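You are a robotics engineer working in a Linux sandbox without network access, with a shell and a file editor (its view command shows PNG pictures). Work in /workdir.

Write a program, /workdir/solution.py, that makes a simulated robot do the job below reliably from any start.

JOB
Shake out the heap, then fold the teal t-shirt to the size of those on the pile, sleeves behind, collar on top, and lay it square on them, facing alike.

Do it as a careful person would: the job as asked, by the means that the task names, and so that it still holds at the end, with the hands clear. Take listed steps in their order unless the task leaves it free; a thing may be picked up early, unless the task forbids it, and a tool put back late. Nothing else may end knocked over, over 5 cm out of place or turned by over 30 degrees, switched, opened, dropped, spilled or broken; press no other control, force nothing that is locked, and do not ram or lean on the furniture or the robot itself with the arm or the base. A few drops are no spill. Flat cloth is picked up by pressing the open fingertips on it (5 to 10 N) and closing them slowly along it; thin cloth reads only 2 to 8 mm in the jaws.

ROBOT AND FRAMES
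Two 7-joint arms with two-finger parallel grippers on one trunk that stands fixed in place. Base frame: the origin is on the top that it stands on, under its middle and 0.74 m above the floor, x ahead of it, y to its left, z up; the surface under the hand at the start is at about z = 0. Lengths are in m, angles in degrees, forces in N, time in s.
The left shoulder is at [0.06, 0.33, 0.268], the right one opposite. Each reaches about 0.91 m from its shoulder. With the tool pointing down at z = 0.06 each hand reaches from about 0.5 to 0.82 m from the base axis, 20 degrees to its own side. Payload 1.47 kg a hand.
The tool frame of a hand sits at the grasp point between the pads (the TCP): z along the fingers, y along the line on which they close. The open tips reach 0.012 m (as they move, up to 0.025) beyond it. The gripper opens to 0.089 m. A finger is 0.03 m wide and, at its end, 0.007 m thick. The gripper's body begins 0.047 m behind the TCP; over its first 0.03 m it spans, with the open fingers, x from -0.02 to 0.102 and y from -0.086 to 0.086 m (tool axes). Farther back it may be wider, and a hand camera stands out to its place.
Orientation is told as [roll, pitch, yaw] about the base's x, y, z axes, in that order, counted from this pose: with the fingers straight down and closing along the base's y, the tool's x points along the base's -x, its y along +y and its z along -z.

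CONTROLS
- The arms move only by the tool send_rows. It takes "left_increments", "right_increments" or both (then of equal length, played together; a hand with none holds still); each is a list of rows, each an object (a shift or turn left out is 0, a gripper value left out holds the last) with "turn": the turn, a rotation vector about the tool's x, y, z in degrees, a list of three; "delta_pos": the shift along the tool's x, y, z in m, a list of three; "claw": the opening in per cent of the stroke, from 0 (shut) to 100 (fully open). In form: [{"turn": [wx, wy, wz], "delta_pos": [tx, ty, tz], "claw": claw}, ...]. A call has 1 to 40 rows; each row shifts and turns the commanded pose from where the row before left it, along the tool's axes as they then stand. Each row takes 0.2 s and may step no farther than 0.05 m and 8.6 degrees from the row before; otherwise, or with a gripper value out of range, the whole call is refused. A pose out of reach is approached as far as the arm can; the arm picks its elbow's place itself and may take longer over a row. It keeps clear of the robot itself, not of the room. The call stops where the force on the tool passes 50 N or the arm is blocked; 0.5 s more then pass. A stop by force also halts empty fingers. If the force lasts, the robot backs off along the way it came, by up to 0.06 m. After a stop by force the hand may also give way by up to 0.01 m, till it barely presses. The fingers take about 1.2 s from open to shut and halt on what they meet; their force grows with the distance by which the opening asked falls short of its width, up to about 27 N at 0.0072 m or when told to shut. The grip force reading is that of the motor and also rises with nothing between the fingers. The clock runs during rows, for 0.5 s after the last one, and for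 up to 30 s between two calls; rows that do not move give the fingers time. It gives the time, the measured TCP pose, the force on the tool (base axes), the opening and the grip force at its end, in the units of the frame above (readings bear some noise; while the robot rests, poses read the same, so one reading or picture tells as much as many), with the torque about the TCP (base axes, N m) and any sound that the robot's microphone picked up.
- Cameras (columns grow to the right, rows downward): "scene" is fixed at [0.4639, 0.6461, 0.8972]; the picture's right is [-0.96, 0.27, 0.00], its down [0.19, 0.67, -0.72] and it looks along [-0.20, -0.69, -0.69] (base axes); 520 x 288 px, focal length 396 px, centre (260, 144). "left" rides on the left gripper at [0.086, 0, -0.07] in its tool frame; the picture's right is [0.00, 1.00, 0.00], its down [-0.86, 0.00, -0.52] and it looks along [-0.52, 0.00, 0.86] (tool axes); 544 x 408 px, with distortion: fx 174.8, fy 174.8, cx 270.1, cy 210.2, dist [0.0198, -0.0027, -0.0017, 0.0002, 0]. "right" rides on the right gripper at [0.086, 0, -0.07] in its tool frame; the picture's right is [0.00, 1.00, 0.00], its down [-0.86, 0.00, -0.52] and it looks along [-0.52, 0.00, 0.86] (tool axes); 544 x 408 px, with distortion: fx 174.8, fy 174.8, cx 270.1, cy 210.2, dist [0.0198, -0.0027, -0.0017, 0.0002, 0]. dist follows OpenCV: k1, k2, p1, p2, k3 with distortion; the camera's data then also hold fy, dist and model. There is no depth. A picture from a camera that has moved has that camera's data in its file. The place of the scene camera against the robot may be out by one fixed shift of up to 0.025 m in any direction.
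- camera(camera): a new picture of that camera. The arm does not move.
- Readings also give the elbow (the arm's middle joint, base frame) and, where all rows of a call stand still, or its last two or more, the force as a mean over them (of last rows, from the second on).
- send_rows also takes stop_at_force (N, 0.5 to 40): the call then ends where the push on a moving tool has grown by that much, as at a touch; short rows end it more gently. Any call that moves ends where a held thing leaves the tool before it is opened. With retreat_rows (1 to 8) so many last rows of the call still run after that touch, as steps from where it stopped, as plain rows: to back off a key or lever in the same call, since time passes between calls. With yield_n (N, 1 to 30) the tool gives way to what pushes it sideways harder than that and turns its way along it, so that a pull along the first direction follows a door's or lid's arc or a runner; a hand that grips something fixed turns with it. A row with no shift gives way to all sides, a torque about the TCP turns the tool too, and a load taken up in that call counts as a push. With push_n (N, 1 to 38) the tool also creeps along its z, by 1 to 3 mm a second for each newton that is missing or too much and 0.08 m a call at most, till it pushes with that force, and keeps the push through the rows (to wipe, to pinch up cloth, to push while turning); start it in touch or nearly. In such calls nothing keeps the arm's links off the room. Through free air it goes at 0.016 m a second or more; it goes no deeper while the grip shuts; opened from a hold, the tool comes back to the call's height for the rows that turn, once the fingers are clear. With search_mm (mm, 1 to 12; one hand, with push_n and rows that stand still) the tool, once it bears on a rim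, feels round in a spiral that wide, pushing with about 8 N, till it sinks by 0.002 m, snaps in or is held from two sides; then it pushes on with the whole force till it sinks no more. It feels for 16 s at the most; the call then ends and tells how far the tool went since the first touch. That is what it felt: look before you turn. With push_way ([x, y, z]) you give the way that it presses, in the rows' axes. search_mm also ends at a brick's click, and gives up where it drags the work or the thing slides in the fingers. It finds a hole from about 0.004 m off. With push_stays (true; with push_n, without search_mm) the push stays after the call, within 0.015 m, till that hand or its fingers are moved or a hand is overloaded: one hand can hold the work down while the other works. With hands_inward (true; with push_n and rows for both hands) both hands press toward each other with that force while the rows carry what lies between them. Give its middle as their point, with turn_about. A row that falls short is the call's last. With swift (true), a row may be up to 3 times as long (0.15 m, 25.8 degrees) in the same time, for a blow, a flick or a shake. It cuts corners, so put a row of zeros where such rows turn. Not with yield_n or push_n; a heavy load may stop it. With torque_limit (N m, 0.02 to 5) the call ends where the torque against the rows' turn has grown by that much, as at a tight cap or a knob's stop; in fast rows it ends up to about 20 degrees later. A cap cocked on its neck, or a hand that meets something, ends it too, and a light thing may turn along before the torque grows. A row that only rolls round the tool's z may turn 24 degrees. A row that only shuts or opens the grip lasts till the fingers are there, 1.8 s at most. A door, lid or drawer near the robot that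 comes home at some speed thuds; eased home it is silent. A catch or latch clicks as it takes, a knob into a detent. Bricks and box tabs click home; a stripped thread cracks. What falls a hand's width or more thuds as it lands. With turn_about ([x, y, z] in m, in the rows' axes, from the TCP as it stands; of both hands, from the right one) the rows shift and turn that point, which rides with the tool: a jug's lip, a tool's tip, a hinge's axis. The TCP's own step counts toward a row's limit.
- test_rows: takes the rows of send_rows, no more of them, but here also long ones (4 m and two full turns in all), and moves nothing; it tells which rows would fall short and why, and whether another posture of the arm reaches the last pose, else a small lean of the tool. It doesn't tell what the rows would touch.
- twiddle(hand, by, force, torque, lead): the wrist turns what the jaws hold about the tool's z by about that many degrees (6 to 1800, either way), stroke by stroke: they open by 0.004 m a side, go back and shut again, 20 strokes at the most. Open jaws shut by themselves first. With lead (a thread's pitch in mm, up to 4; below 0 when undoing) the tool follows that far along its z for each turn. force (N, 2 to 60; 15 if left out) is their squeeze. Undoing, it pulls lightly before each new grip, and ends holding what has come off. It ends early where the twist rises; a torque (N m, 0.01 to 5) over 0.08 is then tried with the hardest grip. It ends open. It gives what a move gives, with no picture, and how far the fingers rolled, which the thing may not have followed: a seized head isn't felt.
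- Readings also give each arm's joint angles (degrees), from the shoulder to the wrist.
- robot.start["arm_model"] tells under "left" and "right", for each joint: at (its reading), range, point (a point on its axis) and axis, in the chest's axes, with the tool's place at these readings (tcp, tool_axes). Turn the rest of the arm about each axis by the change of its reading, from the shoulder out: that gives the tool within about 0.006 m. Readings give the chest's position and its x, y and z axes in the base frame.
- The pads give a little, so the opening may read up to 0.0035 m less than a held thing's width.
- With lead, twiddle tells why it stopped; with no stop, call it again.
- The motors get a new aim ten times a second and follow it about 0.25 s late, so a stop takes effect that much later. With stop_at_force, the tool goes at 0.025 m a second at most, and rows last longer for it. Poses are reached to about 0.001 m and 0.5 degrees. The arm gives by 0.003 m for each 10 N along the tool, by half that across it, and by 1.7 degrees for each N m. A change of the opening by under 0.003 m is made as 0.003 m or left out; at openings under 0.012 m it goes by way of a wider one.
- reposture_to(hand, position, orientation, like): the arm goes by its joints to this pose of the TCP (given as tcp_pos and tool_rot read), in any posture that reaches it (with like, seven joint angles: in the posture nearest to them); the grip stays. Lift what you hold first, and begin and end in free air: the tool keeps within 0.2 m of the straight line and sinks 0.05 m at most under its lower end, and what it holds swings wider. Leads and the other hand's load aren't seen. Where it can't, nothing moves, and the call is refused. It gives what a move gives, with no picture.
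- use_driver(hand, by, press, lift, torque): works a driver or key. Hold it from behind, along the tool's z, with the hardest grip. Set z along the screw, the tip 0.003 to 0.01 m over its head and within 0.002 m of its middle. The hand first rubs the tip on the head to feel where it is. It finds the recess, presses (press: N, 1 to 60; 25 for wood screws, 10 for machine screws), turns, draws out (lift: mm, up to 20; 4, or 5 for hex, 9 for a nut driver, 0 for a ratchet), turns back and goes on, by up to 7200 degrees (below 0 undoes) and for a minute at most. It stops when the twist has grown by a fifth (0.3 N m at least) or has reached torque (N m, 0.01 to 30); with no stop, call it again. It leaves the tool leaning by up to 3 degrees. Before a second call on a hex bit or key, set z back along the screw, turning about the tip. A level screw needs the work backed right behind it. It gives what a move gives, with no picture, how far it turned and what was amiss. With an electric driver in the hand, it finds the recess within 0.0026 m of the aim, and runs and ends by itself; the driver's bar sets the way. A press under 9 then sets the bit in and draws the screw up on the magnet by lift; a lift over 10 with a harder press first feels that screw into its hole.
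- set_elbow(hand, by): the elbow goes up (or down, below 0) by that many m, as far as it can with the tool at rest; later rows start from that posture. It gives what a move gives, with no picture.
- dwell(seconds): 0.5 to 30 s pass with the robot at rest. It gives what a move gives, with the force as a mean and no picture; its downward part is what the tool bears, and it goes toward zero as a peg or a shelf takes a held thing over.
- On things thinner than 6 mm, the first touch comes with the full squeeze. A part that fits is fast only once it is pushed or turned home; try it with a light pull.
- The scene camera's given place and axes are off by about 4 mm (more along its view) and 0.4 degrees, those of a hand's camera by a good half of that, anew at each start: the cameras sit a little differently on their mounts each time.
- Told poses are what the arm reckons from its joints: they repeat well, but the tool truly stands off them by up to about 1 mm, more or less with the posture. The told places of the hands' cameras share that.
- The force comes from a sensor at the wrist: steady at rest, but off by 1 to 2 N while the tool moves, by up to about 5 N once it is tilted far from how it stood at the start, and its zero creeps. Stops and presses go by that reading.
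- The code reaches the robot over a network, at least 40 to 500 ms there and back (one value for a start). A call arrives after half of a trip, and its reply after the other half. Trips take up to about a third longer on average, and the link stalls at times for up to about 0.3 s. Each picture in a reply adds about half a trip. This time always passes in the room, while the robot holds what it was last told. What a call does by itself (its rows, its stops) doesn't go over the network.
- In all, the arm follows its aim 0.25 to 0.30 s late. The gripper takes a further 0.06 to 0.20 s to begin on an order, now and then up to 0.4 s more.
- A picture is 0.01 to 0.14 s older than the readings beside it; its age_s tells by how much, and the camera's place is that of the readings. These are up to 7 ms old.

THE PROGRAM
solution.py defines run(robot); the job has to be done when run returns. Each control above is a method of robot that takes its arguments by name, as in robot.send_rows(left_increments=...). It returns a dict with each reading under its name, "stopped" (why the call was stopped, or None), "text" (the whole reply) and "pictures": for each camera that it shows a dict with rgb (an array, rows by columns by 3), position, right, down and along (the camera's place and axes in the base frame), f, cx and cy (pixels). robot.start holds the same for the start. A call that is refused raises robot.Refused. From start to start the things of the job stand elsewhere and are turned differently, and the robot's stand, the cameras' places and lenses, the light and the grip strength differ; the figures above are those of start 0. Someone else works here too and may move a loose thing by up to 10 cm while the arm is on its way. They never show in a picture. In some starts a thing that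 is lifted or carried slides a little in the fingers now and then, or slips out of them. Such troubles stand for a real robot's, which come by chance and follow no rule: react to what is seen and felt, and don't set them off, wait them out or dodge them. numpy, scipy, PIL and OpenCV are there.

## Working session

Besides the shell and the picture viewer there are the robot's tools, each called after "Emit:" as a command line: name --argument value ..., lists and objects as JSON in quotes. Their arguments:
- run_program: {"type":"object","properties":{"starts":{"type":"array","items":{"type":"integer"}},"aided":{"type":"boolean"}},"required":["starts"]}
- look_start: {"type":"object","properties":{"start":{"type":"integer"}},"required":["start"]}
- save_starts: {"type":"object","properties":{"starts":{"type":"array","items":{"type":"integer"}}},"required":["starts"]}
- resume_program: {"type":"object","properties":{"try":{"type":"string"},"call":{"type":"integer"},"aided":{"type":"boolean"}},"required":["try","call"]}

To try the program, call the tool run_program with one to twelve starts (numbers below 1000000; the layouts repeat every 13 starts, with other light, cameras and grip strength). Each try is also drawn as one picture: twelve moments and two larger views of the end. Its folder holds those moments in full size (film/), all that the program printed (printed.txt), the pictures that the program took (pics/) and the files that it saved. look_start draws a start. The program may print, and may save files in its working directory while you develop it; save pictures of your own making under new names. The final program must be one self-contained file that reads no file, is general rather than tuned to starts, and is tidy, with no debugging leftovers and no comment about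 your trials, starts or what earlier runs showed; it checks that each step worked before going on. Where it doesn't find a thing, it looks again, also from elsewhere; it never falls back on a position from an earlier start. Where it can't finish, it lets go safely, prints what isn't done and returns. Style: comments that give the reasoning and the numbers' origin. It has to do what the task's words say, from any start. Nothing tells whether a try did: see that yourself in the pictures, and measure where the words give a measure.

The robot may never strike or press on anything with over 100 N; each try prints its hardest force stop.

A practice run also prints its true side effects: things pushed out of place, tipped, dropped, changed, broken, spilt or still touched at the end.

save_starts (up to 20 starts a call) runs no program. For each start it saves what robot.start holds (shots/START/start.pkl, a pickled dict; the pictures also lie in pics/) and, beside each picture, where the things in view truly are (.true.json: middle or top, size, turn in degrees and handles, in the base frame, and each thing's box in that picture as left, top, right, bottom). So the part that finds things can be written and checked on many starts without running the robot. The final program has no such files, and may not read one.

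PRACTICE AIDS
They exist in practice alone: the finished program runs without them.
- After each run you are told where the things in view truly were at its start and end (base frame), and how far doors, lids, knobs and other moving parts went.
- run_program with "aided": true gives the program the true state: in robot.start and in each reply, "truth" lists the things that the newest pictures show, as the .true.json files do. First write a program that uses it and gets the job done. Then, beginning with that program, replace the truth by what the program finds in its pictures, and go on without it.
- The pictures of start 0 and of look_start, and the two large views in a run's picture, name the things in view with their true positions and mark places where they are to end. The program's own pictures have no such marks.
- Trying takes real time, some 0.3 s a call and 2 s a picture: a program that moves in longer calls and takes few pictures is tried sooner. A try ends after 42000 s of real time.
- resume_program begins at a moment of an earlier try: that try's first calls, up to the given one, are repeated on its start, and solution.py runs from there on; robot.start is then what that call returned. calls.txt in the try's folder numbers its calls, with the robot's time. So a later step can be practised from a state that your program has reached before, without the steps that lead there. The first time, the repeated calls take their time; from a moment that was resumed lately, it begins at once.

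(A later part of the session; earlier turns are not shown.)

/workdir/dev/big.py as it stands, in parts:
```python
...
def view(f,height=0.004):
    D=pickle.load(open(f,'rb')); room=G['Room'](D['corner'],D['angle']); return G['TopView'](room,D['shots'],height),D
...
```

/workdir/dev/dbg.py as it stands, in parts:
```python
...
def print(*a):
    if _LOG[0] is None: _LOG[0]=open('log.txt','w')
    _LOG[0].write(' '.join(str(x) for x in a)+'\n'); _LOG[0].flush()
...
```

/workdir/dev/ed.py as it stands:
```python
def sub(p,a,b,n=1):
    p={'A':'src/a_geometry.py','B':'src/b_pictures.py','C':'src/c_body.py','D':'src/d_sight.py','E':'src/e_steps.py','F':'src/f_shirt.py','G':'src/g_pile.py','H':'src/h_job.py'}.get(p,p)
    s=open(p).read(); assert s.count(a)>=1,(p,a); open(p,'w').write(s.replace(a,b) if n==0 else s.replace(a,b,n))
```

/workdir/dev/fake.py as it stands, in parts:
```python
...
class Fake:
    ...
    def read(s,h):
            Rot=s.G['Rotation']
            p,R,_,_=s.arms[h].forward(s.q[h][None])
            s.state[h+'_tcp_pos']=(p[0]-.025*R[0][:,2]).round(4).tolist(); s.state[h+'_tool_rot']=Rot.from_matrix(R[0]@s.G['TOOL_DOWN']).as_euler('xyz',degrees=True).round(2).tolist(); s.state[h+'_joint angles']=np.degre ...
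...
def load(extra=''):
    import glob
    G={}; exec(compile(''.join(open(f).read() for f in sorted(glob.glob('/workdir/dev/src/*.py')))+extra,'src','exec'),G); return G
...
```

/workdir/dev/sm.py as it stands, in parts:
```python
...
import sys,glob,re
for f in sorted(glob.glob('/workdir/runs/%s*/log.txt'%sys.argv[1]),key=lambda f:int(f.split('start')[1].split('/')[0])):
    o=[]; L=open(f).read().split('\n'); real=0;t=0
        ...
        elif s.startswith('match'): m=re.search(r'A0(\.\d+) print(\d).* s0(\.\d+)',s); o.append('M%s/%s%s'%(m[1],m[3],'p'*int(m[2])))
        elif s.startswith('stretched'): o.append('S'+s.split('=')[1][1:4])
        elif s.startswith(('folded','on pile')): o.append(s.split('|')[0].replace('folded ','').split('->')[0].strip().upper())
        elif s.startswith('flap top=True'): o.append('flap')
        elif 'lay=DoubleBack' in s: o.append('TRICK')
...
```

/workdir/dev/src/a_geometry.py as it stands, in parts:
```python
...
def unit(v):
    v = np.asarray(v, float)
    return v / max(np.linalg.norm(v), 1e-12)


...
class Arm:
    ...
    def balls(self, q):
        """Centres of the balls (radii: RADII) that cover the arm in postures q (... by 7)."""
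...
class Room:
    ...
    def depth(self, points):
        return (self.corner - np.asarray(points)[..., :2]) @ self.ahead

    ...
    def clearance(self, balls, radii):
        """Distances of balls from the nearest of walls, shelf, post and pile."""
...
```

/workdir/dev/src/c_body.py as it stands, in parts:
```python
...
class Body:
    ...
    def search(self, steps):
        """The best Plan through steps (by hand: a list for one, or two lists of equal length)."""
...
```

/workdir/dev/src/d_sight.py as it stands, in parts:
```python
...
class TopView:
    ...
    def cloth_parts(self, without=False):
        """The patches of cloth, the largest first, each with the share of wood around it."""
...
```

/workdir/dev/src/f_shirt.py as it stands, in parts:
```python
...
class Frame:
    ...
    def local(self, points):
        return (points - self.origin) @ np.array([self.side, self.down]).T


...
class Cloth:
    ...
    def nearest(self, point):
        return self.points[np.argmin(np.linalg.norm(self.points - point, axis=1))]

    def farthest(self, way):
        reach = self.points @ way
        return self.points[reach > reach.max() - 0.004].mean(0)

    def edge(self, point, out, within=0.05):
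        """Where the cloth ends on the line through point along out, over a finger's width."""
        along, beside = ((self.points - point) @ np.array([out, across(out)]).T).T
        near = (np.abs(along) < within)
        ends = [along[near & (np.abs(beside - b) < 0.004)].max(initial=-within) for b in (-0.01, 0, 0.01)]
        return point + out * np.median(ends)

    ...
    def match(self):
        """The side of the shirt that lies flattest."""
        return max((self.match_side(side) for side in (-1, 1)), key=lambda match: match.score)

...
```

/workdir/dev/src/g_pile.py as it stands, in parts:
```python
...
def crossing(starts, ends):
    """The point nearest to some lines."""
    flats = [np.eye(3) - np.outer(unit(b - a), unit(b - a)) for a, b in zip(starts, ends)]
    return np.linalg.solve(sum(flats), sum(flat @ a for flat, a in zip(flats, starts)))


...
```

```bash
cd /workdir/dev; cat > t18.py <<'E'
import fake,pickle,glob,numpy as np,sys
G=fake.load(); R=pickle.load(open('rooms.pkl','rb'))
for run in ['007_start6','009_start10','011_start11']:
    i=int(run.split('start')[1])%13; room=G['Room'](R[i]['corner'],R[i]['angle']); b=G['Body'](fake.Fake(i,G),room)
    for l in open('../runs/'+run+'/state.txt'):
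        d=eval(l,{'array':np.array,'np':np})
        for x in d:
            if 'leant' in x:
                h='left' if 'left' in x else 'right'; B=b.arms[h].balls(np.radians(d[h+'_joint angles'])); print(run,x,d[h+'_joint angles']); c=room.clearance(B,G['Arm'].RADII)
                print(' '.join('%d(%.2f %.2f %.3f|%.3f)'%(j,room.depth(B[j]),room.run(B[j]),B[j,2],c[j]) for j in range(5,16)))
E
python3 t18.py; grep -h -B2 leant ../runs/003_start2/printed.txt ../runs/004_start6/printed.txt | cut -c1-420 | head -12
```

```text
007_start6 the left forearm leant on something, up to 171 N [-57.1, 68.1, 124.1, 129.3, 13.5, 101.5, -33.5]
5(0.15 -0.09 0.405|0.086) 6(0.11 -0.08 0.362|0.059) 7(0.09 -0.05 0.459|0.038) 8(0.09 0.02 0.473|0.044) 9(0.10 0.10 0.484|0.049) 10(0.10 0.17 0.497|0.059) 11(0.08 0.17 0.447|0.035) 12(0.08 0.25 0.454|0.037) 13(0.11 0.24 0.510|0.060) 14(0.12 0.32 0.519|0.068) 15(0.17 0.31 0.495|0.100)
009_start10 the left wrist leant on something, up to 14 N [86.5, 39.2, -4.1, 62.5, -76.3, 121.0, -0.9]
5(0.41 0.28 0.462|0.106) 6(0.36 0.29 0.464|0.145) 7(0.42 0.34 0.530|0.112) 8(0.43 0.42 0.514|0.115) 9(0.43 0.49 0.499|0.141) 10(0.44 0.56 0.484|0.191) 11(0.43 0.56 0.538|0.150) 12(0.43 0.65 0.528|0.160) 13(0.44 0.63 0.469|0.203) 14(0.42 0.70 0.449|0.203) 15(0.37 0.68 0.446|0.178)
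011_start11 the right forearm leant on something, up to 50 N [62.2, 7.7, 3.7, 99.0, -15.4, 91.9, 81.1]
5(0.34 0.60 0.551|0.061) 6(0.29 0.61 0.551|0.039) 7(0.33 0.54 0.614|0.023) 8(0.31 0.47 0.591|0.021) 9(0.30 0.40 0.571|0.028) 10(0.28 0.33 0.549|0.048) 11(0.23 0.34 0.564|0.031) 12(0.20 0.27 0.543|0.052) 13(0.26 0.26 0.527|0.065) 14(0.25 0.19 0.511|0.084) 15(0.24 0.21 0.460|0.135)
left joints allow a turn about the tool's z of: [40.0, -310.0]
right joints allow a turn about the tool's z of: [30.0, -360.0]
the right forearm leant on something, up to 30 N
--
left joints allow a turn about the tool's z of: [40.0, -310.0]
right joints allow a turn about the tool's z of: [30.0, -360.0]
the right forearm leant on something, up to 30 N
--
stops so far: 1
stopped in row 4 (right hand): the arm was blocked; the commanded pose is now the measured one
dict_keys(['stopped', 'text', 'clock', 'left_tcp_pos', 'left_tool_rot', 'left_wrist_force', 'left_torque', 'left_finger_gap', 'left_grip_force', 'left_joint angles', 'left_elbow', 'right_tcp_pos', 'right_tool_rot', 'right_wrist_force', 'right_torque', 'right_finger_gap', 'right_grip_force', 'right_joint angles', 'right_elbow', "left joints allow a turn about the tool's z of", "right joints allow a turn about the tool
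--
```

```bash
cd /workdir/dev; cat > t19.py <<'E'
import fake,pickle,re,numpy as np
G=fake.load(); R=pickle.load(open('rooms.pkl','rb'))
for run in ['003_start2','004_start6']:
    i=int(run.split('start')[1])%13; room=G['Room'](R[i]['corner'],R[i]['angle']); b=G['Body'](fake.Fake(i,G),room)
    L=open('../runs/'+run+'/printed.txt').read().split('\n')
    for k,l in enumerate(L):
        if 'leant' in l:
            m=re.search(r'the (\w+) (\w+) leant[^N]*N',l); h=m[1]; print(run,m[0])
            js=[x for x in L[max(0,k-30):k+8] if x.startswith(h+'_joint')]
            if js:
                q=eval(js[-1].split(':')[1]); B=b.arms[h].balls(np.radians(q)); c=room.clearance(B,G['Arm'].RADII); print(q)
                print(' '.join('%d(%.2f %.2f %.3f|%.3f)'%(j,room.depth(B[j]),room.run(B[j]),B[j,2],c[j]) for j in range(5,16)))
            else: print('\n'.join(x[:200] for x in L[max(0,k-8):k+3]))
E
python3 t19.py
```

```text
003_start2 the right forearm leant on something, up to 30 N
[-51.6, -24.3, 20.9, 118.8, 0.5, 96.9, 147.0]
5(0.48 0.65 0.555|0.170) 6(0.51 0.69 0.563|0.202) 7(0.43 0.67 0.627|0.118) 8(0.36 0.71 0.619|0.056) 9(0.30 0.75 0.612|0.003) 10(0.24 0.79 0.604|-0.009) 11(0.28 0.83 0.613|-0.012) 12(0.21 0.89 0.605|-0.010) 13(0.18 0.83 0.597|-0.005) 14(0.12 0.88 0.588|-0.001) 15(0.13 0.88 0.535|0.056)
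003_start2 the right forearm leant on something, up to 30 N
[-51.6, -24.3, 20.9, 118.8, 0.5, 96.9, 147.0]
5(0.48 0.65 0.555|0.170) 6(0.51 0.69 0.563|0.202) 7(0.43 0.67 0.627|0.118) 8(0.36 0.71 0.619|0.056) 9(0.30 0.75 0.612|0.003) 10(0.24 0.79 0.604|-0.009) 11(0.28 0.83 0.613|-0.012) 12(0.21 0.89 0.605|-0.010) 13(0.18 0.83 0.597|-0.005) 14(0.12 0.88 0.588|-0.001) 15(0.13 0.88 0.535|0.056)
003_start2 the right forearm leant on something, up to 30 N
[-51.6, -24.3, 20.9, 118.8, 0.5, 96.9, 147.0]
5(0.48 0.65 0.555|0.170) 6(0.51 0.69 0.563|0.202) 7(0.43 0.67 0.627|0.118) 8(0.36 0.71 0.619|0.056) 9(0.30 0.75 0.612|0.003) 10(0.24 0.79 0.604|-0.009) 11(0.28 0.83 0.613|-0.012) 12(0.21 0.89 0.605|-0.010) 13(0.18 0.83 0.597|-0.005) 14(0.12 0.88 0.588|-0.001) 15(0.13 0.88 0.535|0.056)
004_start6 the left forearm leant on something, up to 37 N
room [0.40056575 0.46712212] 11.25
[1] t=1.9 real=5 | L [0.388, -0.042, 0.335] F[-0.1, 0.0, 0.0] g88.7 | R [0.403, -0.488, 0.299] F[-0.1, -0.2, -0.3] g88.7 STOP stopped in row 3 (left hand): the arm was blocked (forearm on something ou
Traceback (most recent call last):
```

```bash
cd /workdir/dev; for r in 011_start1 010_start5; do grep -B7 -A6 -m1 REFUSED ../runs/$r/log.txt | cut -c1-170; echo; done; cat fake2.py
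```

```text
    length length=0.334
[25] t=50.8 real=595 | L (0.146 0.104 0.050) F[0.2, 0.2, -0.2] g22.0
[26] t=52.6 real=625 | L (0.142 0.086 0.170) F[0.5, 0.3, -0.3] g22.0
[27] t=54.2 real=636 | L (0.142 0.086 0.170) F[0.1, 0.2, -0.2] g40.0
    plan what=lifting the shirt margin=0.015 cost=8.231 cpu 4
[28] t=58.5 real=645 repost | L (0.161 0.241 0.186) F[0.3, 0.0, -0.1] g40.0
[29] t=60.3 real=648 repost | L (0.192 0.379 0.145) F[0.1, -0.2, 0.0] g40.0
REFUSED reposture_to it found no way there; nothing moved
[30] t=62.2 real=653 repost | L (0.143 0.391 0.129) F[-0.1, -0.2, 0.2] g40.0
REFUSED reposture_to it found no way there; nothing moved
[31] t=64.0 real=657 repost | L (0.117 0.405 0.121) F[-0.2, -0.2, 0.0] g40.0
REFUSED reposture_to it found no way there; nothing moved
    FAILED why=it found no way there; nothing moved
[32] t=67.3 real=663 repost | L (0.235 0.278 0.300) F[0.0, -0.2, 0.0] g40.0

[43] t=89.6 real=1518 repost | R (0.235 0.521 0.301) F[0.2, 0.1, -0.1] g39.6
    view cloth=A0.062 print0 seen=0.939 | h (0.119 0.707 0.012) (0.247 0.496 0.002) (0.059 0.239 0.004) (0.077 0.697 0.018) n (0.124 0.445 0.021) open 0.44 top 0.034 -> v
[46] t=92.7 real=1526 repost | R (0.264 0.611 0.281) F[0.1, -0.4, -0.6] g39.6
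[47] t=94.2 real=1530 repost | L (0.188 0.375 0.300) F[-0.1, 0.5, -0.1] g40.0
    view cloth=A0.062 print0 seen=1.000 | h (0.119 0.707 0.012) (0.247 0.496 0.002) (0.059 0.239 0.004) (0.077 0.697 0.018) n (0.124 0.445 0.021) open 0.44 top 0.034 -> v
    match cloth=A0.062 print0 match=(0.108 0.682 0.000) 64.5 side-1 s0.41 0.41 0.93 0.63 0.31 0.00
    plan what=lifting the shirt margin=0.022 cost=6.314 cpu 9
REFUSED reposture_to it found no way there; nothing moved
[50] t=97.9 real=1541 repost | L (0.191 0.443 0.202) F[0.0, 0.4, -0.1] g40.0
REFUSED reposture_to it found no way there; nothing moved
[51] t=99.3 real=1544 repost | L (0.208 0.475 0.155) F[0.1, 0.3, -0.1] g40.0
REFUSED reposture_to it found no way there; nothing moved
    FAILED why=it found no way there; nothing moved
[52] t=101.6 real=1549 repost | L (0.235 0.270 0.300) F[-0.2, -0.1, -0.1] g40.0

"""dry run of the whole job: kinematics + a paper-folding stand-in for the cloth"""
import sys,os,fake,pickle,time,glob,json,numpy as np,cv2
R=pickle.load(open('/workdir/dev/rooms.pkl','rb'))
PILES=pickle.load(open('/workdir/dev/piles.pkl','rb'))
def dry(i,variant={},verbose=False,shift=(0,0),mirror=int(os.environ.get('M',0)),face=int(os.environ.get('FACE',0))):
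    os.makedirs('/tmp/fk',exist_ok=True); os.chdir('/tmp/fk'); t0=time.process_time()
    G=fake.load(''.join(open('/workdir/dev/'+f).read() for f in ['dbg.py','why.py'])); log=[]; G['print']=lambda *a:log.append(' '.join(map(str,a)))
    G.setdefault('V',{}).update(variant); r=fake.Fake(i,G); room=G['Room'](R[i]['corner'],R[i]['angle']); P=room.place; F=G['Frame']; d=G['direction']
    c,yaw=PILES[i]; c=np.add(c,shift); pf=F(c,-d(yaw+90)); box=lambda f,w,l,y=0:f.at(np.array([-1,1,1,-1])*w/2,np.array([-1,-1,1,1])*l/2+y)
    H=np.array([p[1:] for p in G['Outline'].HALF]); full=np.vstack([H,(H*[-1,1])[::-1]])
    st={'poly':[np.array([c[:2] for c in [t for t in R[i]['T'].values() if t['name']=='teal t-shirt'][0]['corners']])],'sides':0}
    def render(p):
        im=np.full(p['rgb'].shape,150,np.uint8)
        def paint(poly,z,col):
            dense=np.concatenate([np.linspace(poly[k-1],poly[k],8) for k in range(len(poly))]); u,v,_=G['project'](p,np.column_stack([dense,np.full(len(dense),z)]))
            if ((np.column_stack([dense,np.full(len(dense),z)])-p['position'])@p['along']).min()>0.03: cv2.fillPoly(im,[np.clip(np.stack([u,v],1),-3000,3000).round().astype(np.int32)],col)
        paint(box(pf,.224,.27),.008,(150,110,70))
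        for poly in st['poly']: paint(poly,.003,(35,125,115))
        if st.get('print') is not None: paint(box(F(st['print'],[1,0]),.04,.04),.003,(240,150,30))
        for z in (.012,.025,.038): paint(box(pf,.186,.222),z,(35,125,115))
        paint(box(pf,.045,.045,.025),.05 if st['poly'] else .07,(240,150,30))
        return im
    r.render=render; L=G['Logged'](r); note=G['note']
    def hook(tag,**kw):
        b=L.job.body
        mid=L.job.middle_run() if L.job.room.pile else 0
        if tag=='trailed': st['poly']=[np.array([P(p[0],p[1]+mid-.39) for p in[(.14,.1),(.08,.4),(.16,.53),(.22,.4)]])]; st['n']=0; st['print']=None
        if tag=='spread':
            m=mirror or (1 if i%2 else -1); a,e=(b.aim[h][:2] for h in (('left','right') if m==1 else ('right','left')))
            st['n']+=1; up=(st['n']+face)%2
            if st['n']==1:
                A,E=np.array([-.225*m,.11]),np.array([.14*m,.405]); f=F([0,0],[0,1]); ang=G['heading'](e-a)-G['heading'](f.at(*E)-f.at(*A)); f=F([0,0],d(90+ang)); f=F((a+e)/2-f.at(*(A+E)/2),f.down)
                pts=np.vstack([H[:11]*[m,1],(H[:7]*[-m,1])[::-1]])
            else:
                dn=-room.left*m; f=F(a-.055*dn-.113*room.ahead,dn); pts=full.copy(); pts[:,0]=m*np.maximum(m*pts[:,0],-.125)
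            if kw['lay']=='DoubleBack': f=F(a-.046*dn+.08*room.ahead,dn); pts[:,0]=np.clip(pts[:,0],-.094,.094); up=1
            st['poly']=[f.at(*pts.T)]; st['f']=f; st['print']=f.at(0,.135) if up else None
        if tag=='folded a side': st['poly']=[st['f'].at(np.clip(full[:,0],-.094,.09),full[:,1])]
        if tag=='folded the hem': st['poly']=[st['f'].at(np.clip(full[:,0],-.094,.09),np.minimum(full[:,1],.225))]
        if tag=='on pile': st['poly']=[]
        if tag=='FAILED': raise SystemExit(str(kw['why']))
        kw.pop('view',None) if tag!='bad pile' else 0; note(tag,**kw)
    G['note']=hook
    try: L.job=G['Job'](L); L.job.run(); res='ok'
    except (G['Failure'],SystemExit) as f: res='FAIL '+str(f)
    plans=[l.split('what=')[1].replace('margin=','').replace('cost=','').split(' cpu')[0].split() for l in log if l.startswith('    plan')]
    print(i,res,'t',L.clock,'rep',getattr(r,'reposts',0),'cpu',round(time.process_time()-t0),' '.join('%s:%d/%d'%((p[0] if len(p[0])>3 else p[1])[:4],float(p[-2])*1000,float(p[-1])) for p in plans),flush=True)
    if verbose: print('\n'.join(log))
    elif res!='ok': print('\n'.join([l for l in log if 'WHY' in l][-2:])[:700])
if __name__=='__main__':
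    var=eval('dict(%s)'%os.environ.get('V',''))
    D={'VARIANTS':{}}
    if os.environ.get('VF'): exec(open(os.environ['VF']).read(),D)
    for i in map(int,sys.argv[1:]): dry(i,{**var,**D['VARIANTS'].get(i,{})},os.environ.get('VERB'))
```

```bash
cd /workdir/dev; cat > tr.py <<'E'
"""tr.py NNN..: side-hold transitions"""
import sys,glob,re
def trans(*bs):
  out=[]
  for b in bs:
    for f in sorted(glob.glob('/workdir/runs/%s*/log.txt'%b)):
        L=[l.strip() for l in open(f)]; run=f.split('/')[-2]; prev=None; view=None; act=''
        for l in L:
            if l.startswith('view'): view=run+'/'+l.split('-> ')[1]
            if l.startswith('match'):
                m=re.search(r'A0(\.\d+) print(\d).* s0(\.\d+) ([\d\. ]+)',l); cur=(view,float(m[1]),int(m[2]),float(m[3]),m[4])
                if prev and 'S' in act and 'L' not in act and 'T' not in act: out.append((prev,act,cur))
                prev=cur; act=''
            if l.startswith('length'): act+='L'
            if l.startswith('flap top=True'): act+='f'
            if l.startswith('stretched'): act+='S'+l.split('=')[1][1:4]
            if 'DoubleBack' in l or 'FAILED' in l: act+='T'
  return sorted(out,key=lambda o:o[0][1])
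if __name__=='__main__':
    for p,a,c in trans(*sys.argv[1:]): print(p[0].replace('_start','/').replace('_view',''),*p[1:],a,'->',*c[1:4])
E
python3 tr.py 011; python3 big.py -c 5 -p .0021 -s '(.46,.58)' $(python3 -c "
from tr import *
print(' '.join(p[0] for p,a,c in trans('011')))")
```

```text
011/11/v05 0.064 0 0.58 0.73 0.93 0.90 0.09 0.00 S.35 -> 0.109 1 0.73
011/7/v03 0.066 0 0.69 0.97 0.92 0.84 0.62 0.00 S.33 -> 0.099 0 0.54
011/0/v04 0.069 0 0.53 0.94 1.00 0.72 0.03 0.05 fS.34 -> 0.052 1 0.39
011/0/v10 0.069 0 0.49 0.90 0.87 0.74 0.00 0.00 S.30 -> 0.099 1 0.6
011/2/v03 0.069 0 0.65 0.97 0.99 0.89 0.03 0.00 fS.26 -> 0.056 0 0.43
011/2/v08 0.07 0 0.55 0.90 0.97 0.78 0.00 0.00 fS.33 -> 0.057 0 0.42
011/4/v04 0.071 0 0.66 0.60 0.92 0.93 0.84 0.15 S.34 -> 0.115 1 0.69
011/1/v06 0.072 0 0.58 0.65 0.99 0.91 0.67 0.15 fS.34 -> 0.091 1 0.55
011/8/v07 0.072 0 0.5 0.84 0.77 0.57 0.00 0.00 fS.21 -> 0.055 0 0.4
011/3/v05 0.073 0 0.6 0.84 0.83 0.84 0.46 0.00 S.35 -> 0.102 1 0.67
011/12/v04 0.082 1 0.71 0.86 0.93 0.79 0.79 0.12 fS.33 -> 0.113 0 0.65
011/9/v07 0.088 0 0.68 0.85 0.97 0.91 0.29 0.00 S.33 -> 0.121 1 0.62
011/6/v10 0.089 0 0.74 0.90 0.97 0.94 0.70 0.00 S.32 -> 0.103 1 0.57
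011/1/v09 0.091 1 0.55 0.86 0.91 0.59 0.38 0.01 S.29 -> 0.091 0 0.42
011/10/v05 0.091 1 0.76 0.87 0.97 0.90 0.85 0.02 fS.35 -> 0.097 0 0.59
011/8/v04 0.091 1 0.7 0.90 0.99 0.92 0.35 0.00 fS.28 -> 0.072 0 0.5
011/12/v18 0.096 0 0.57 0.88 0.82 0.72 0.03 0.03 S.35 -> 0.107 1 0.61
011/10/v08 0.097 0 0.59 0.88 0.98 0.67 0.05 0.39 S.35 -> 0.118 1 0.77
011/12/v15 0.098 1 0.75 0.89 0.93 0.91 0.65 0.09 fS.35 -> 0.096 0 0.57
011/0/v13 0.099 1 0.6 0.83 0.82 0.83 0.25 0.27 S.35 -> 0.114 0 0.7
011/7/v07 0.099 0 0.54 0.57 0.88 0.87 0.15 0.20 S.35 -> 0.115 1 0.68
011/3/v08 0.102 1 0.67 0.92 0.97 0.86 0.72 0.30 S.35 -> 0.117 0 0.76
011/6/v13 0.103 1 0.57 0.94 0.83 0.46 0.74 0.01 S.33 -> 0.109 0 0.55
011/12/v07 0.113 0 0.65 0.87 0.91 0.79 0.20 0.49 S.35 -> 0.122 1 0.69
011/3/v11 0.117 0 0.76 0.94 0.98 0.84 0.74 0.82 S.35 -> 0.119 1 0.78
011/9/v13 0.118 0 0.59 0.95 0.98 0.32 0.89 0.32 S.35 -> 0.116 1 0.62
011/9/v10 0.121 1 0.62 0.96 0.94 0.35 0.87 0.51 S.35 -> 0.118 0 0.59
011/12/v10 0.122 1 0.69 0.93 0.94 0.81 0.52 0.13 S.35 -> 0.106 0 0.46
```

View /workdir/dev/m.png

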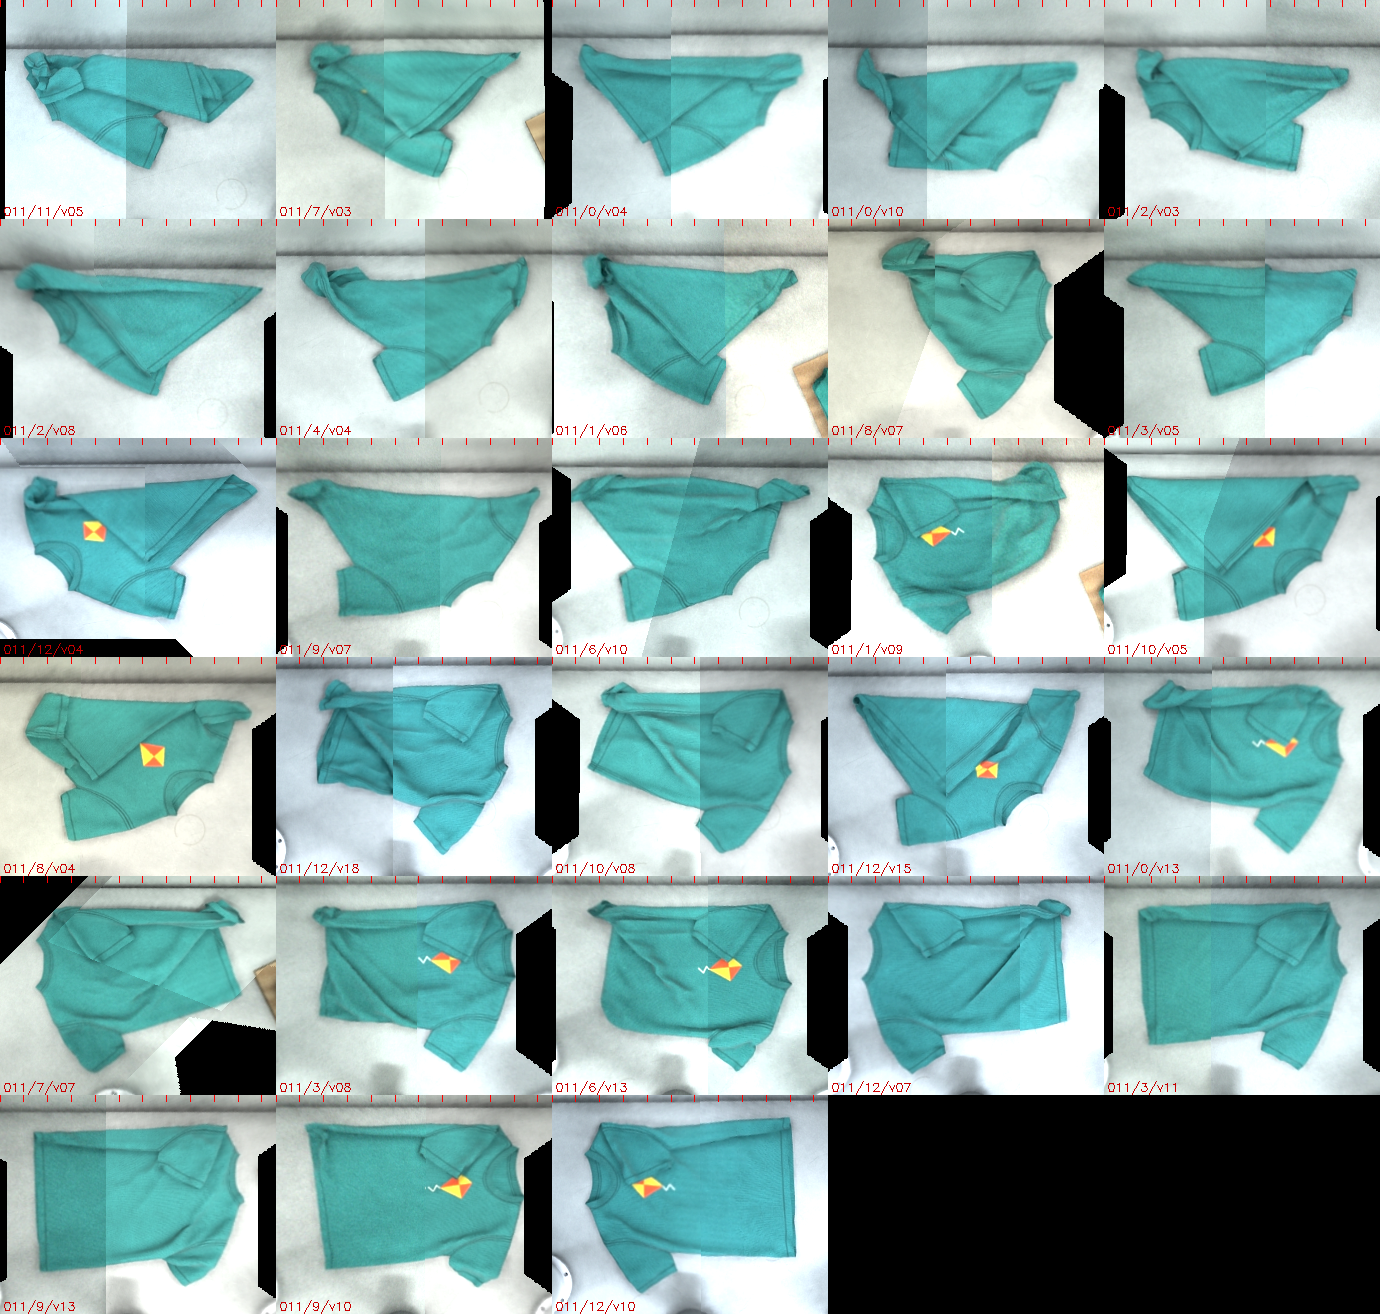

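```bash
cd /workdir/dev; python3 - <<'E'
from ed import sub
sub('A','SHELF_DEPTH, SHELF_HEIGHT = 0.26, 0.64','SHELF_DEPTH, SHELF_HEIGHT = 0.30, 0.64      # with 0.05 m to spare at its edge')
sub('F','''    def sharpest(self''','''    def corner(self, out, down):
        """The corner that points between out and down, from straight lines through its two edges."""
        tip = self.farthest(unit(out + down))
        (a, b), (c, d) = ([self.edge(tip - back * way, other) for back in (0.045, 0.11)]
                          for way, other in ((out, down), (down, out)))
        return Corner(crossing([a, c], [b, d]), unit(a - b), unit(c - d))

    def sharpest(self''')
sub('F','''

class Cloth:''','''# A corner's place, and the directions in which its two edges lead up to it.
Corner = namedtuple("Corner", "tip out down")


class Cloth:''')
sub('G','''def crossing(starts, ends):
    """The point nearest to some lines."""
    flats = [np.eye(3) - np.outer(unit(b - a), unit(b - a)) for a, b in zip(starts, ends)]
    return np.linalg.solve(sum(flats), sum(flat @ a for flat, a in zip(flats, starts)))


''','')
sub('A','''class Arm:''','''def crossing(starts, ends):
    """The point nearest to the lines through starts and ends."""
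    flats = [np.eye(len(a)) - np.outer(unit(b - a), unit(b - a)) for a, b in zip(starts, ends)]
    return np.linalg.pinv(sum(flats)) @ sum(flat @ a for flat, a in zip(flats, starts))


class Arm:''')
E
cat > t20.py <<'E'
import big,glob,re,numpy as np,sys
G=big.G
for b in sys.argv[1:]:
  for f in sorted(glob.glob('/workdir/runs/%s*/log.txt'%b)):
    run=f[:-8]
    for l in open(f):
        l=l.strip()
        if l.startswith('view'): view=l.split('-> ')[1]
        m=re.match(r'match cloth=A0(\.\d+)',l)
        if m and float(m[1])>.09:
            v,D=big.view(run+'/'+view+'.pkl'); c=G['Cloth'](v,[m for m,w in v.cloth_parts() if w<.2][0]); M=c.match(); fr=M.frame
            k=c.corner(M.side*fr.side,fr.down); loc=fr.local(k.tip)*[M.side,1]
            print(run[14:].replace('_start','/'),view[:3],'A%.3f p%d s%.2f'%(c.area,c.print is not None,M.score),' '.join('%.2f'%x for x in M.parts.values()),'| %.3f %.3f'%tuple(loc),'gap %.3f'%np.linalg.norm(c.nearest(k.tip)-k.tip),'ang %.0f'%np.degrees(np.arccos(k.out@k.down)),'rot %.0f'%G['wrap'](G['heading'](k.down)-G['heading'](fr.down)), 'print',None if c.print is None else (fr.local(c.print)*[M.side,1]).round(3))
E
python3 t20.py 011
```

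```text
011/0 v13 A0.099 p1 s0.60 0.83 0.82 0.83 0.25 0.27 | 0.103 0.420 gap 0.014 ang 93 rot -15 print [0.027 0.131]
011/0 v16 A0.114 p0 s0.70 0.90 0.94 0.77 0.36 0.92 | 0.186 0.417 gap 0.011 ang 86 rot 8 print None
011/1 v09 A0.091 p1 s0.55 0.86 0.91 0.59 0.38 0.01 | 0.113 0.362 gap 0.011 ang 126 rot 18 print [0.029 0.137]
011/1 v12 A0.091 p0 s0.42 0.94 0.99 0.07 0.63 0.00 | 0.150 0.379 gap 0.012 ang 92 rot 3 print None
011/10 v05 A0.091 p1 s0.76 0.87 0.97 0.90 0.85 0.02 | 0.146 0.390 gap 0.005 ang 72 rot -4 print [0.001 0.111]
011/10 v08 A0.097 p0 s0.59 0.88 0.98 0.67 0.05 0.39 | 0.093 0.429 gap 0.011 ang 87 rot -12 print None
011/10 v11 A0.118 p1 s0.77 0.95 0.93 0.79 0.84 0.59 | 0.136 0.433 gap 0.002 ang 92 rot -7 print [0.013 0.138]
011/11 v08 A0.109 p1 s0.73 0.92 0.99 0.78 0.89 0.98 | 0.156 0.419 gap 0.007 ang 88 rot -2 print [0.027 0.146]
011/12 v07 A0.113 p0 s0.65 0.87 0.91 0.79 0.20 0.49 | 0.112 0.434 gap 0.008 ang 92 rot 10 print None
011/12 v10 A0.122 p1 s0.69 0.93 0.94 0.81 0.52 0.13 | 0.167 0.440 gap 0.005 ang 87 rot -2 print [0.018 0.129]
011/12 v13 A0.106 p0 s0.46 0.77 0.46 0.00 0.73 0.84 | 0.151 0.420 gap 0.002 ang 91 rot -1 print None
011/12 v15 A0.098 p1 s0.75 0.89 0.93 0.91 0.65 0.09 | 0.133 0.397 gap 0.002 ang 79 rot -9 print [0.008 0.113]
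011/12 v18 A0.096 p0 s0.57 0.88 0.82 0.72 0.03 0.03 | 0.112 0.407 gap 0.013 ang 86 rot -7 print None
011/12 v21 A0.107 p1 s0.61 0.96 0.98 0.29 0.93 0.89 | 0.145 0.408 gap 0.003 ang 100 rot -5 print [0.023 0.141]
011/3 v08 A0.102 p1 s0.67 0.92 0.97 0.86 0.72 0.30 | 0.144 0.420 gap 0.014 ang 80 rot -1 print [0.021 0.149]
011/3 v11 A0.117 p0 s0.76 0.94 0.98 0.84 0.74 0.82 | 0.162 0.423 gap 0.005 ang 89 rot 2 print None
011/3 v14 A0.119 p1 s0.78 0.94 0.86 0.83 0.81 0.88 | 0.159 0.425 gap 0.005 ang 86 rot 3 print [0.021 0.13 ]
011/4 v07 A0.115 p1 s0.69 0.88 0.83 0.79 0.85 0.71 | 0.141 0.429 gap 0.005 ang 90 rot -4 print [0.022 0.135]
011/6 v04 A0.092 p0 s0.43 0.27 0.97 0.80 0.14 0.00 | 0.205 0.392 gap 0.008 ang 43 rot -19 print None
011/6 v13 A0.103 p1 s0.57 0.94 0.83 0.46 0.74 0.01 | 0.138 0.404 gap 0.027 ang 88 rot -7 print [0.02  0.133]
011/6 v16 A0.109 p0 s0.55 0.96 1.00 0.18 0.46 0.84 | 0.204 0.411 gap 0.052 ang 73 rot 19 print None
011/7 v07 A0.099 p0 s0.54 0.57 0.88 0.87 0.15 0.20 | 0.079 0.420 gap 0.006 ang 88 rot 18 print None
011/7 v11 A0.115 p1 s0.68 0.90 0.99 0.53 0.71 0.89 | 0.154 0.426 gap 0.008 ang 92 rot 4 print [0.025 0.138]
011/8 v04 A0.091 p1 s0.70 0.90 0.99 0.92 0.35 0.00 | 0.190 0.388 gap 0.056 ang 58 rot 12 print [0.001 0.124]
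011/9 v10 A0.121 p1 s0.62 0.96 0.94 0.35 0.87 0.51 | 0.149 0.429 gap 0.003 ang 90 rot -0 print [0.01  0.136]
011/9 v13 A0.118 p0 s0.59 0.95 0.98 0.32 0.89 0.32 | 0.157 0.434 gap 0.004 ang 88 rot 1 print None
011/9 v16 A0.116 p1 s0.62 0.90 0.91 0.24 0.88 0.90 | 0.156 0.423 gap 0.003 ang 90 rot 1 print [0.025 0.121]
```

```bash
cd /workdir/dev; python3 - <<'E'
import glob,re
for f in sorted(glob.glob('/workdir/runs/011*/log.txt')):
    L=[l.strip() for l in open(f)]; o=[]
    for i,l in enumerate(L):
        if l.startswith('stretched') and '->' in l:
            p=[x for x in L[:i] if x.startswith('[')][-1]; d=re.findall(r'\((0\.\d+) ',p)
            n=[x for x in L[i:] if x.startswith(('match','measure'))]
            if n: m=re.search(r's0\.\d+ ([\d\. ]+)',n[0]); o.append('%s/%s:%s'%(d[0][1:4],d[1][1:4],m[1].split()[2] if m else 'T'))
    print(f[18:-8],' '.join(o))
E
```

```text
start0 .43/.42:0.64 .43/.43:0.83 .42/.42:0.77
start1 .39/.36:0.59 .39/.39:0.07
start10 .40/.40:0.67 .44/.43:0.79 .30/.29:T
start11 .43/.43:0.78 .29/.30:T
start12 .43/.43:0.79 .43/.42:0.81 .34/.33:0.00 .44/.43:0.72 .34/.33:0.29
start2 .43/.42:0.45 .42/.40:0.49
start3 .43/.42:0.86 .42/.42:0.84 .43/.42:0.83 .30/.29:T
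start4 .43/.43:0.79 .30/.30:T
start6 .43/.42:0.46 .34/.33:0.18
start7 .40/.41:0.87 .39/.41:0.53 .29/.30:T
start8 .43/.43:0.57 .43/.43:0.43
start9 .43/.43:0.59 .44/.42:0.35 .43/.43:0.32 .43/.42:0.24 .30/.30:T
```

```bash
cd /workdir/dev; for s in 3 4 7 9 10 11 12; do echo -n "$s: "; grep '^    view' ../runs/011_start$s/log.txt | sed -E 's/.*cloth=A0(\.[0-9]+).* open ([0-9.]+).*/\1:\2/' | tr '\n' ' '; echo; done; cat fake.py why.py | head -90
```

```text
3: .027:0.2 .035:0.31 .063:0.44 .041:0.34 .073:0.51 .102:0.7 .117:0.81 .119:0.82 .059:0.42 .035:0.26 
4: .028:0.2 .049:0.34 .040:0.29 .071:0.5 .115:0.79 .053:0.37 
7: .028:0.2 .049:0.35 .066:0.48 .102:0.69 .099:0.69 .116:0.8 .115:0.8 .060:0.41 .060:0.41 
9: .028:0.2 .043:0.34 .066:0.47 .029:0.2 .054:0.42 .088:0.61 .121:0.83 .118:0.79 .116:0.78 .056:0.39 .036:0.25 
10: .024:0.19 .033:0.32 .062:0.44 .048:0.39 .091:0.63 .097:0.67 .118:0.81 .053:0.39 .010:0.21 .033:0.32 .041:0.37 .082:0.58 
11: .025:0.19 .026:0.17 .022:0.17 .059:0.4 .064:0.44 .109:0.73 .068:0.47 .048:0.32 .029:0.21 .046:0.33 .076:0.51 .036:0.23 .046:0.31 
12: .028:0.2 .037:0.4 .083:0.59 .082:0.59 .113:0.76 .122:0.81 .106:0.71 .049:0.41 .098:0.67 .096:0.65 .107:0.72 
"""kinematic stand-in for the robot (no cloth)"""
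import pickle,sys,numpy as np
sys.path.insert(0,'/workdir/dev')
class Fake:
    class Refused(Exception): pass
    def __init__(s,i,G):
        s.G=G; s.start=pickle.load(open(f'/workdir/shots/{i}/start.pkl','rb')); s.state={k:v for k,v in s.start.items() if k not in('pictures',)}
        s.arms={h:G['Arm'](s.start['arm_model'][h],np.array(s.start['chest position'])) for h in G['HANDS']}
        s.q={h:s.arms[h].at.copy() for h in s.arms}; s.clock=0; s.render=None
    def send_rows(s,**kw):
        Rot=s.G['Rotation']; n=0
        for h in s.arms:
            rows=kw.get(h+'_increments')
            if not rows: continue
            if 'stop_at_force' in kw: rows=rows[:4]
            n=len(rows); assert n<=40
            p,R,_,_=s.arms[h].forward(s.q[h][None]); R=R[0]; p=p[0]-.025*R[:,2]; P=[]; k=3 if kw.get('swift') else 1
            for r in rows:
                assert np.linalg.norm(r['delta_pos'])<=0.05*k+1e-9,r; assert np.linalg.norm(r['turn'])<=8.6*k,r
                p=p+R@r['delta_pos']; R=R@Rot.from_rotvec(r['turn'],degrees=True).as_matrix(); P.append(s.G['pose_from'](p+.025*R[:,2],R))
                if 'claw' in r: s.state[h+'_finger_gap']=max(0.004,r['claw']*0.00089)
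            q,_=s.arms[h].follow(s.q[h],np.array(P+P[-1:])[None]); s.q[h]=q[0,-1]; s.read(h)
        s.clock+=0.2*n+0.6; s.state['clock']=round(s.clock,1)
        return {**s.state,'pictures':{}}
    def read(s,h):
            Rot=s.G['Rotation']
            p,R,_,_=s.arms[h].forward(s.q[h][None])
            s.state[h+'_tcp_pos']=(p[0]-.025*R[0][:,2]).round(4).tolist(); s.state[h+'_tool_rot']=Rot.from_matrix(R[0]@s.G['TOOL_DOWN']).as_euler('xyz',degrees=True).round(2).tolist(); s.state[h+'_joint angles']=np.degrees(s.q[h]).round(1).tolist()
    def reposture_to(s,hand,position,orientation,like):
        s.clock+=.7+np.abs(np.degrees(s.q[hand])-like).max()/50; s.q[hand]=np.radians(like); s.read(hand); s.state['clock']=round(s.clock,1); s.reposts=getattr(s,'reposts',0)+1
        return {**s.state,'pictures':{}}
    def camera(s,camera):
        p=dict(s.start['pictures'][camera])
        if camera!='scene':
            t,R,_,_=s.arms[camera].forward(s.q[camera][None]); t,R=t[0],R[0]
            p.update(position=t+R@[0.086,0,-0.095],right=R@[0,1,0],down=R@[-0.856,0,-0.517],along=R@[-0.517,0,0.856])
        if s.render: p['rgb']=s.render(p)
        return {'pictures':{camera:p},'stopped':None}
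def load(extra=''):
    import glob
    G={}; exec(compile(''.join(open(f).read() for f in sorted(glob.glob('/workdir/dev/src/*.py')))+extra,'src','exec'),G); return G
def painter(G,polys):
    import cv2
    def render(p):
        im=np.full(p['rgb'].shape,150,np.uint8)
        for poly in polys():
            poly=np.asarray(poly); dense=np.concatenate([np.linspace(poly[i-1],poly[i],12) for i in range(len(poly))])
            u,v,_=G['project'](p,np.column_stack([dense,np.full(len(dense),.003)]))
            cv2.fillPoly(im,[np.clip(np.stack([u,v],1),-3000,3000).astype(np.int32)],(35,125,115))
        return im
    return render
def why(b,plan):
    legs=plan.legs; hands=list(legs[0]); ways={h:b.aim[h][None] for h in hands}
    for h in plan.starts: ways[h]=legs[0][h][-1:].copy(); ways[h][0,2]=max(CLEAR,ways[h][0,2])
    for leg in legs:
        n=len(next(iter(leg.values()))); ways={h:np.vstack([w,leg[h] if h in leg else w[[-1]*n]]) for h,w in ways.items()}
    paths=subdivide(np.array(list(ways.values())),0.04,12); B={}; out=[]
    for h,p in zip(hands,paths):
        arm=b.arms[h]; q,nim=arm.follow(plan.starts.get(h,b.joints(h)),p[None]); q=q[0]; balls=B[h]=arm.balls(q); room=b.room; R=Arm.RADII
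        depth,z=room.depth(balls),balls[...,2]; o,be=depth-room.SHELF_DEPTH,room.SHELF_HEIGHT-z-np.maximum(.04-.27*depth,0)
        T={'wall':depth-R,'side':1.2-room.run(balls)-R,'shelf':np.where((o>0)&(be>0),np.hypot(o,be),np.maximum(o,be))-R,
           'post':np.min([from_segment(balls,a,c)-r for a,c,r in room.POST],0)-R,'table':(z-R+.01)[:,:-1],
           'lim':.002*(np.degrees(np.minimum(q-arm.limits[:,0],arm.limits[:,1]-q))-4),'elbow':.002*(np.degrees(q[:,3:4])-34),
           'own':(from_segment(balls,[*arm.base,0],[*arm.base,.3])-.07-R)[:,Arm.WRIST:],'other':from_segment(balls,[*b.arms[OTHER[h]].base,0],[*b.arms[OTHER[h]].base,.3])-.065-R,
           'nimble':nim[0][:,None]-.015,'short':.03-10*np.linalg.norm(arm.forward(q)[0]-p[:,:3],axis=1)[:,None]}
        for k,t in T.items():
            if t.min()<0.008:
                i,j=np.unravel_index(t.argmin(),t.shape); out.append(f"{h} {k}[{j}] {t.min():.3f} at {i}/{len(p)} d{room.depth(p[i]):.2f} r{room.run(p[i]):.2f} z{p[i,2]:.2f} yaw{p[i,3]:.0f} lean{p[i,4:].round()} q{np.degrees(q[i]).round().astype(int).tolist()}")
    for h in HANDS:
        if h not in B: B[h]=b.balls(h)+(0 if h in b.holding else 9)
    n=nearest(B['left'],B['right'])
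    if n.min()<0.008: out.append(f'arms {n.min():.3f} at {n.argmin()}/{len(n)}')
    return out
_search=Body.search
def _s(self,steps):
    r=_search(self,steps)
    if r[1]<0.002: print('  WHY',round(float(r[1]),3),'\n      '.join(why(self,r)))
    return r
Body.search=_s
_jw=Body.joint_way
def _j(self,hand,start,goal,other):
    r=_jw(self,hand,start,goal,other)
    if r is None:
        m,b=self.margins(hand,np.linspace(start,goal,9))
        print('  WHY noway',hand,np.degrees(start).round(),np.degrees(goal).round(),(m*1000).round(),(((b[...,2]-Arm.RADII)[...,Arm.WRIST:].min(-1)-.05)*1000).round(),(nearest(b,other)*1000).round())
    return r
Body.joint_way=_j
```

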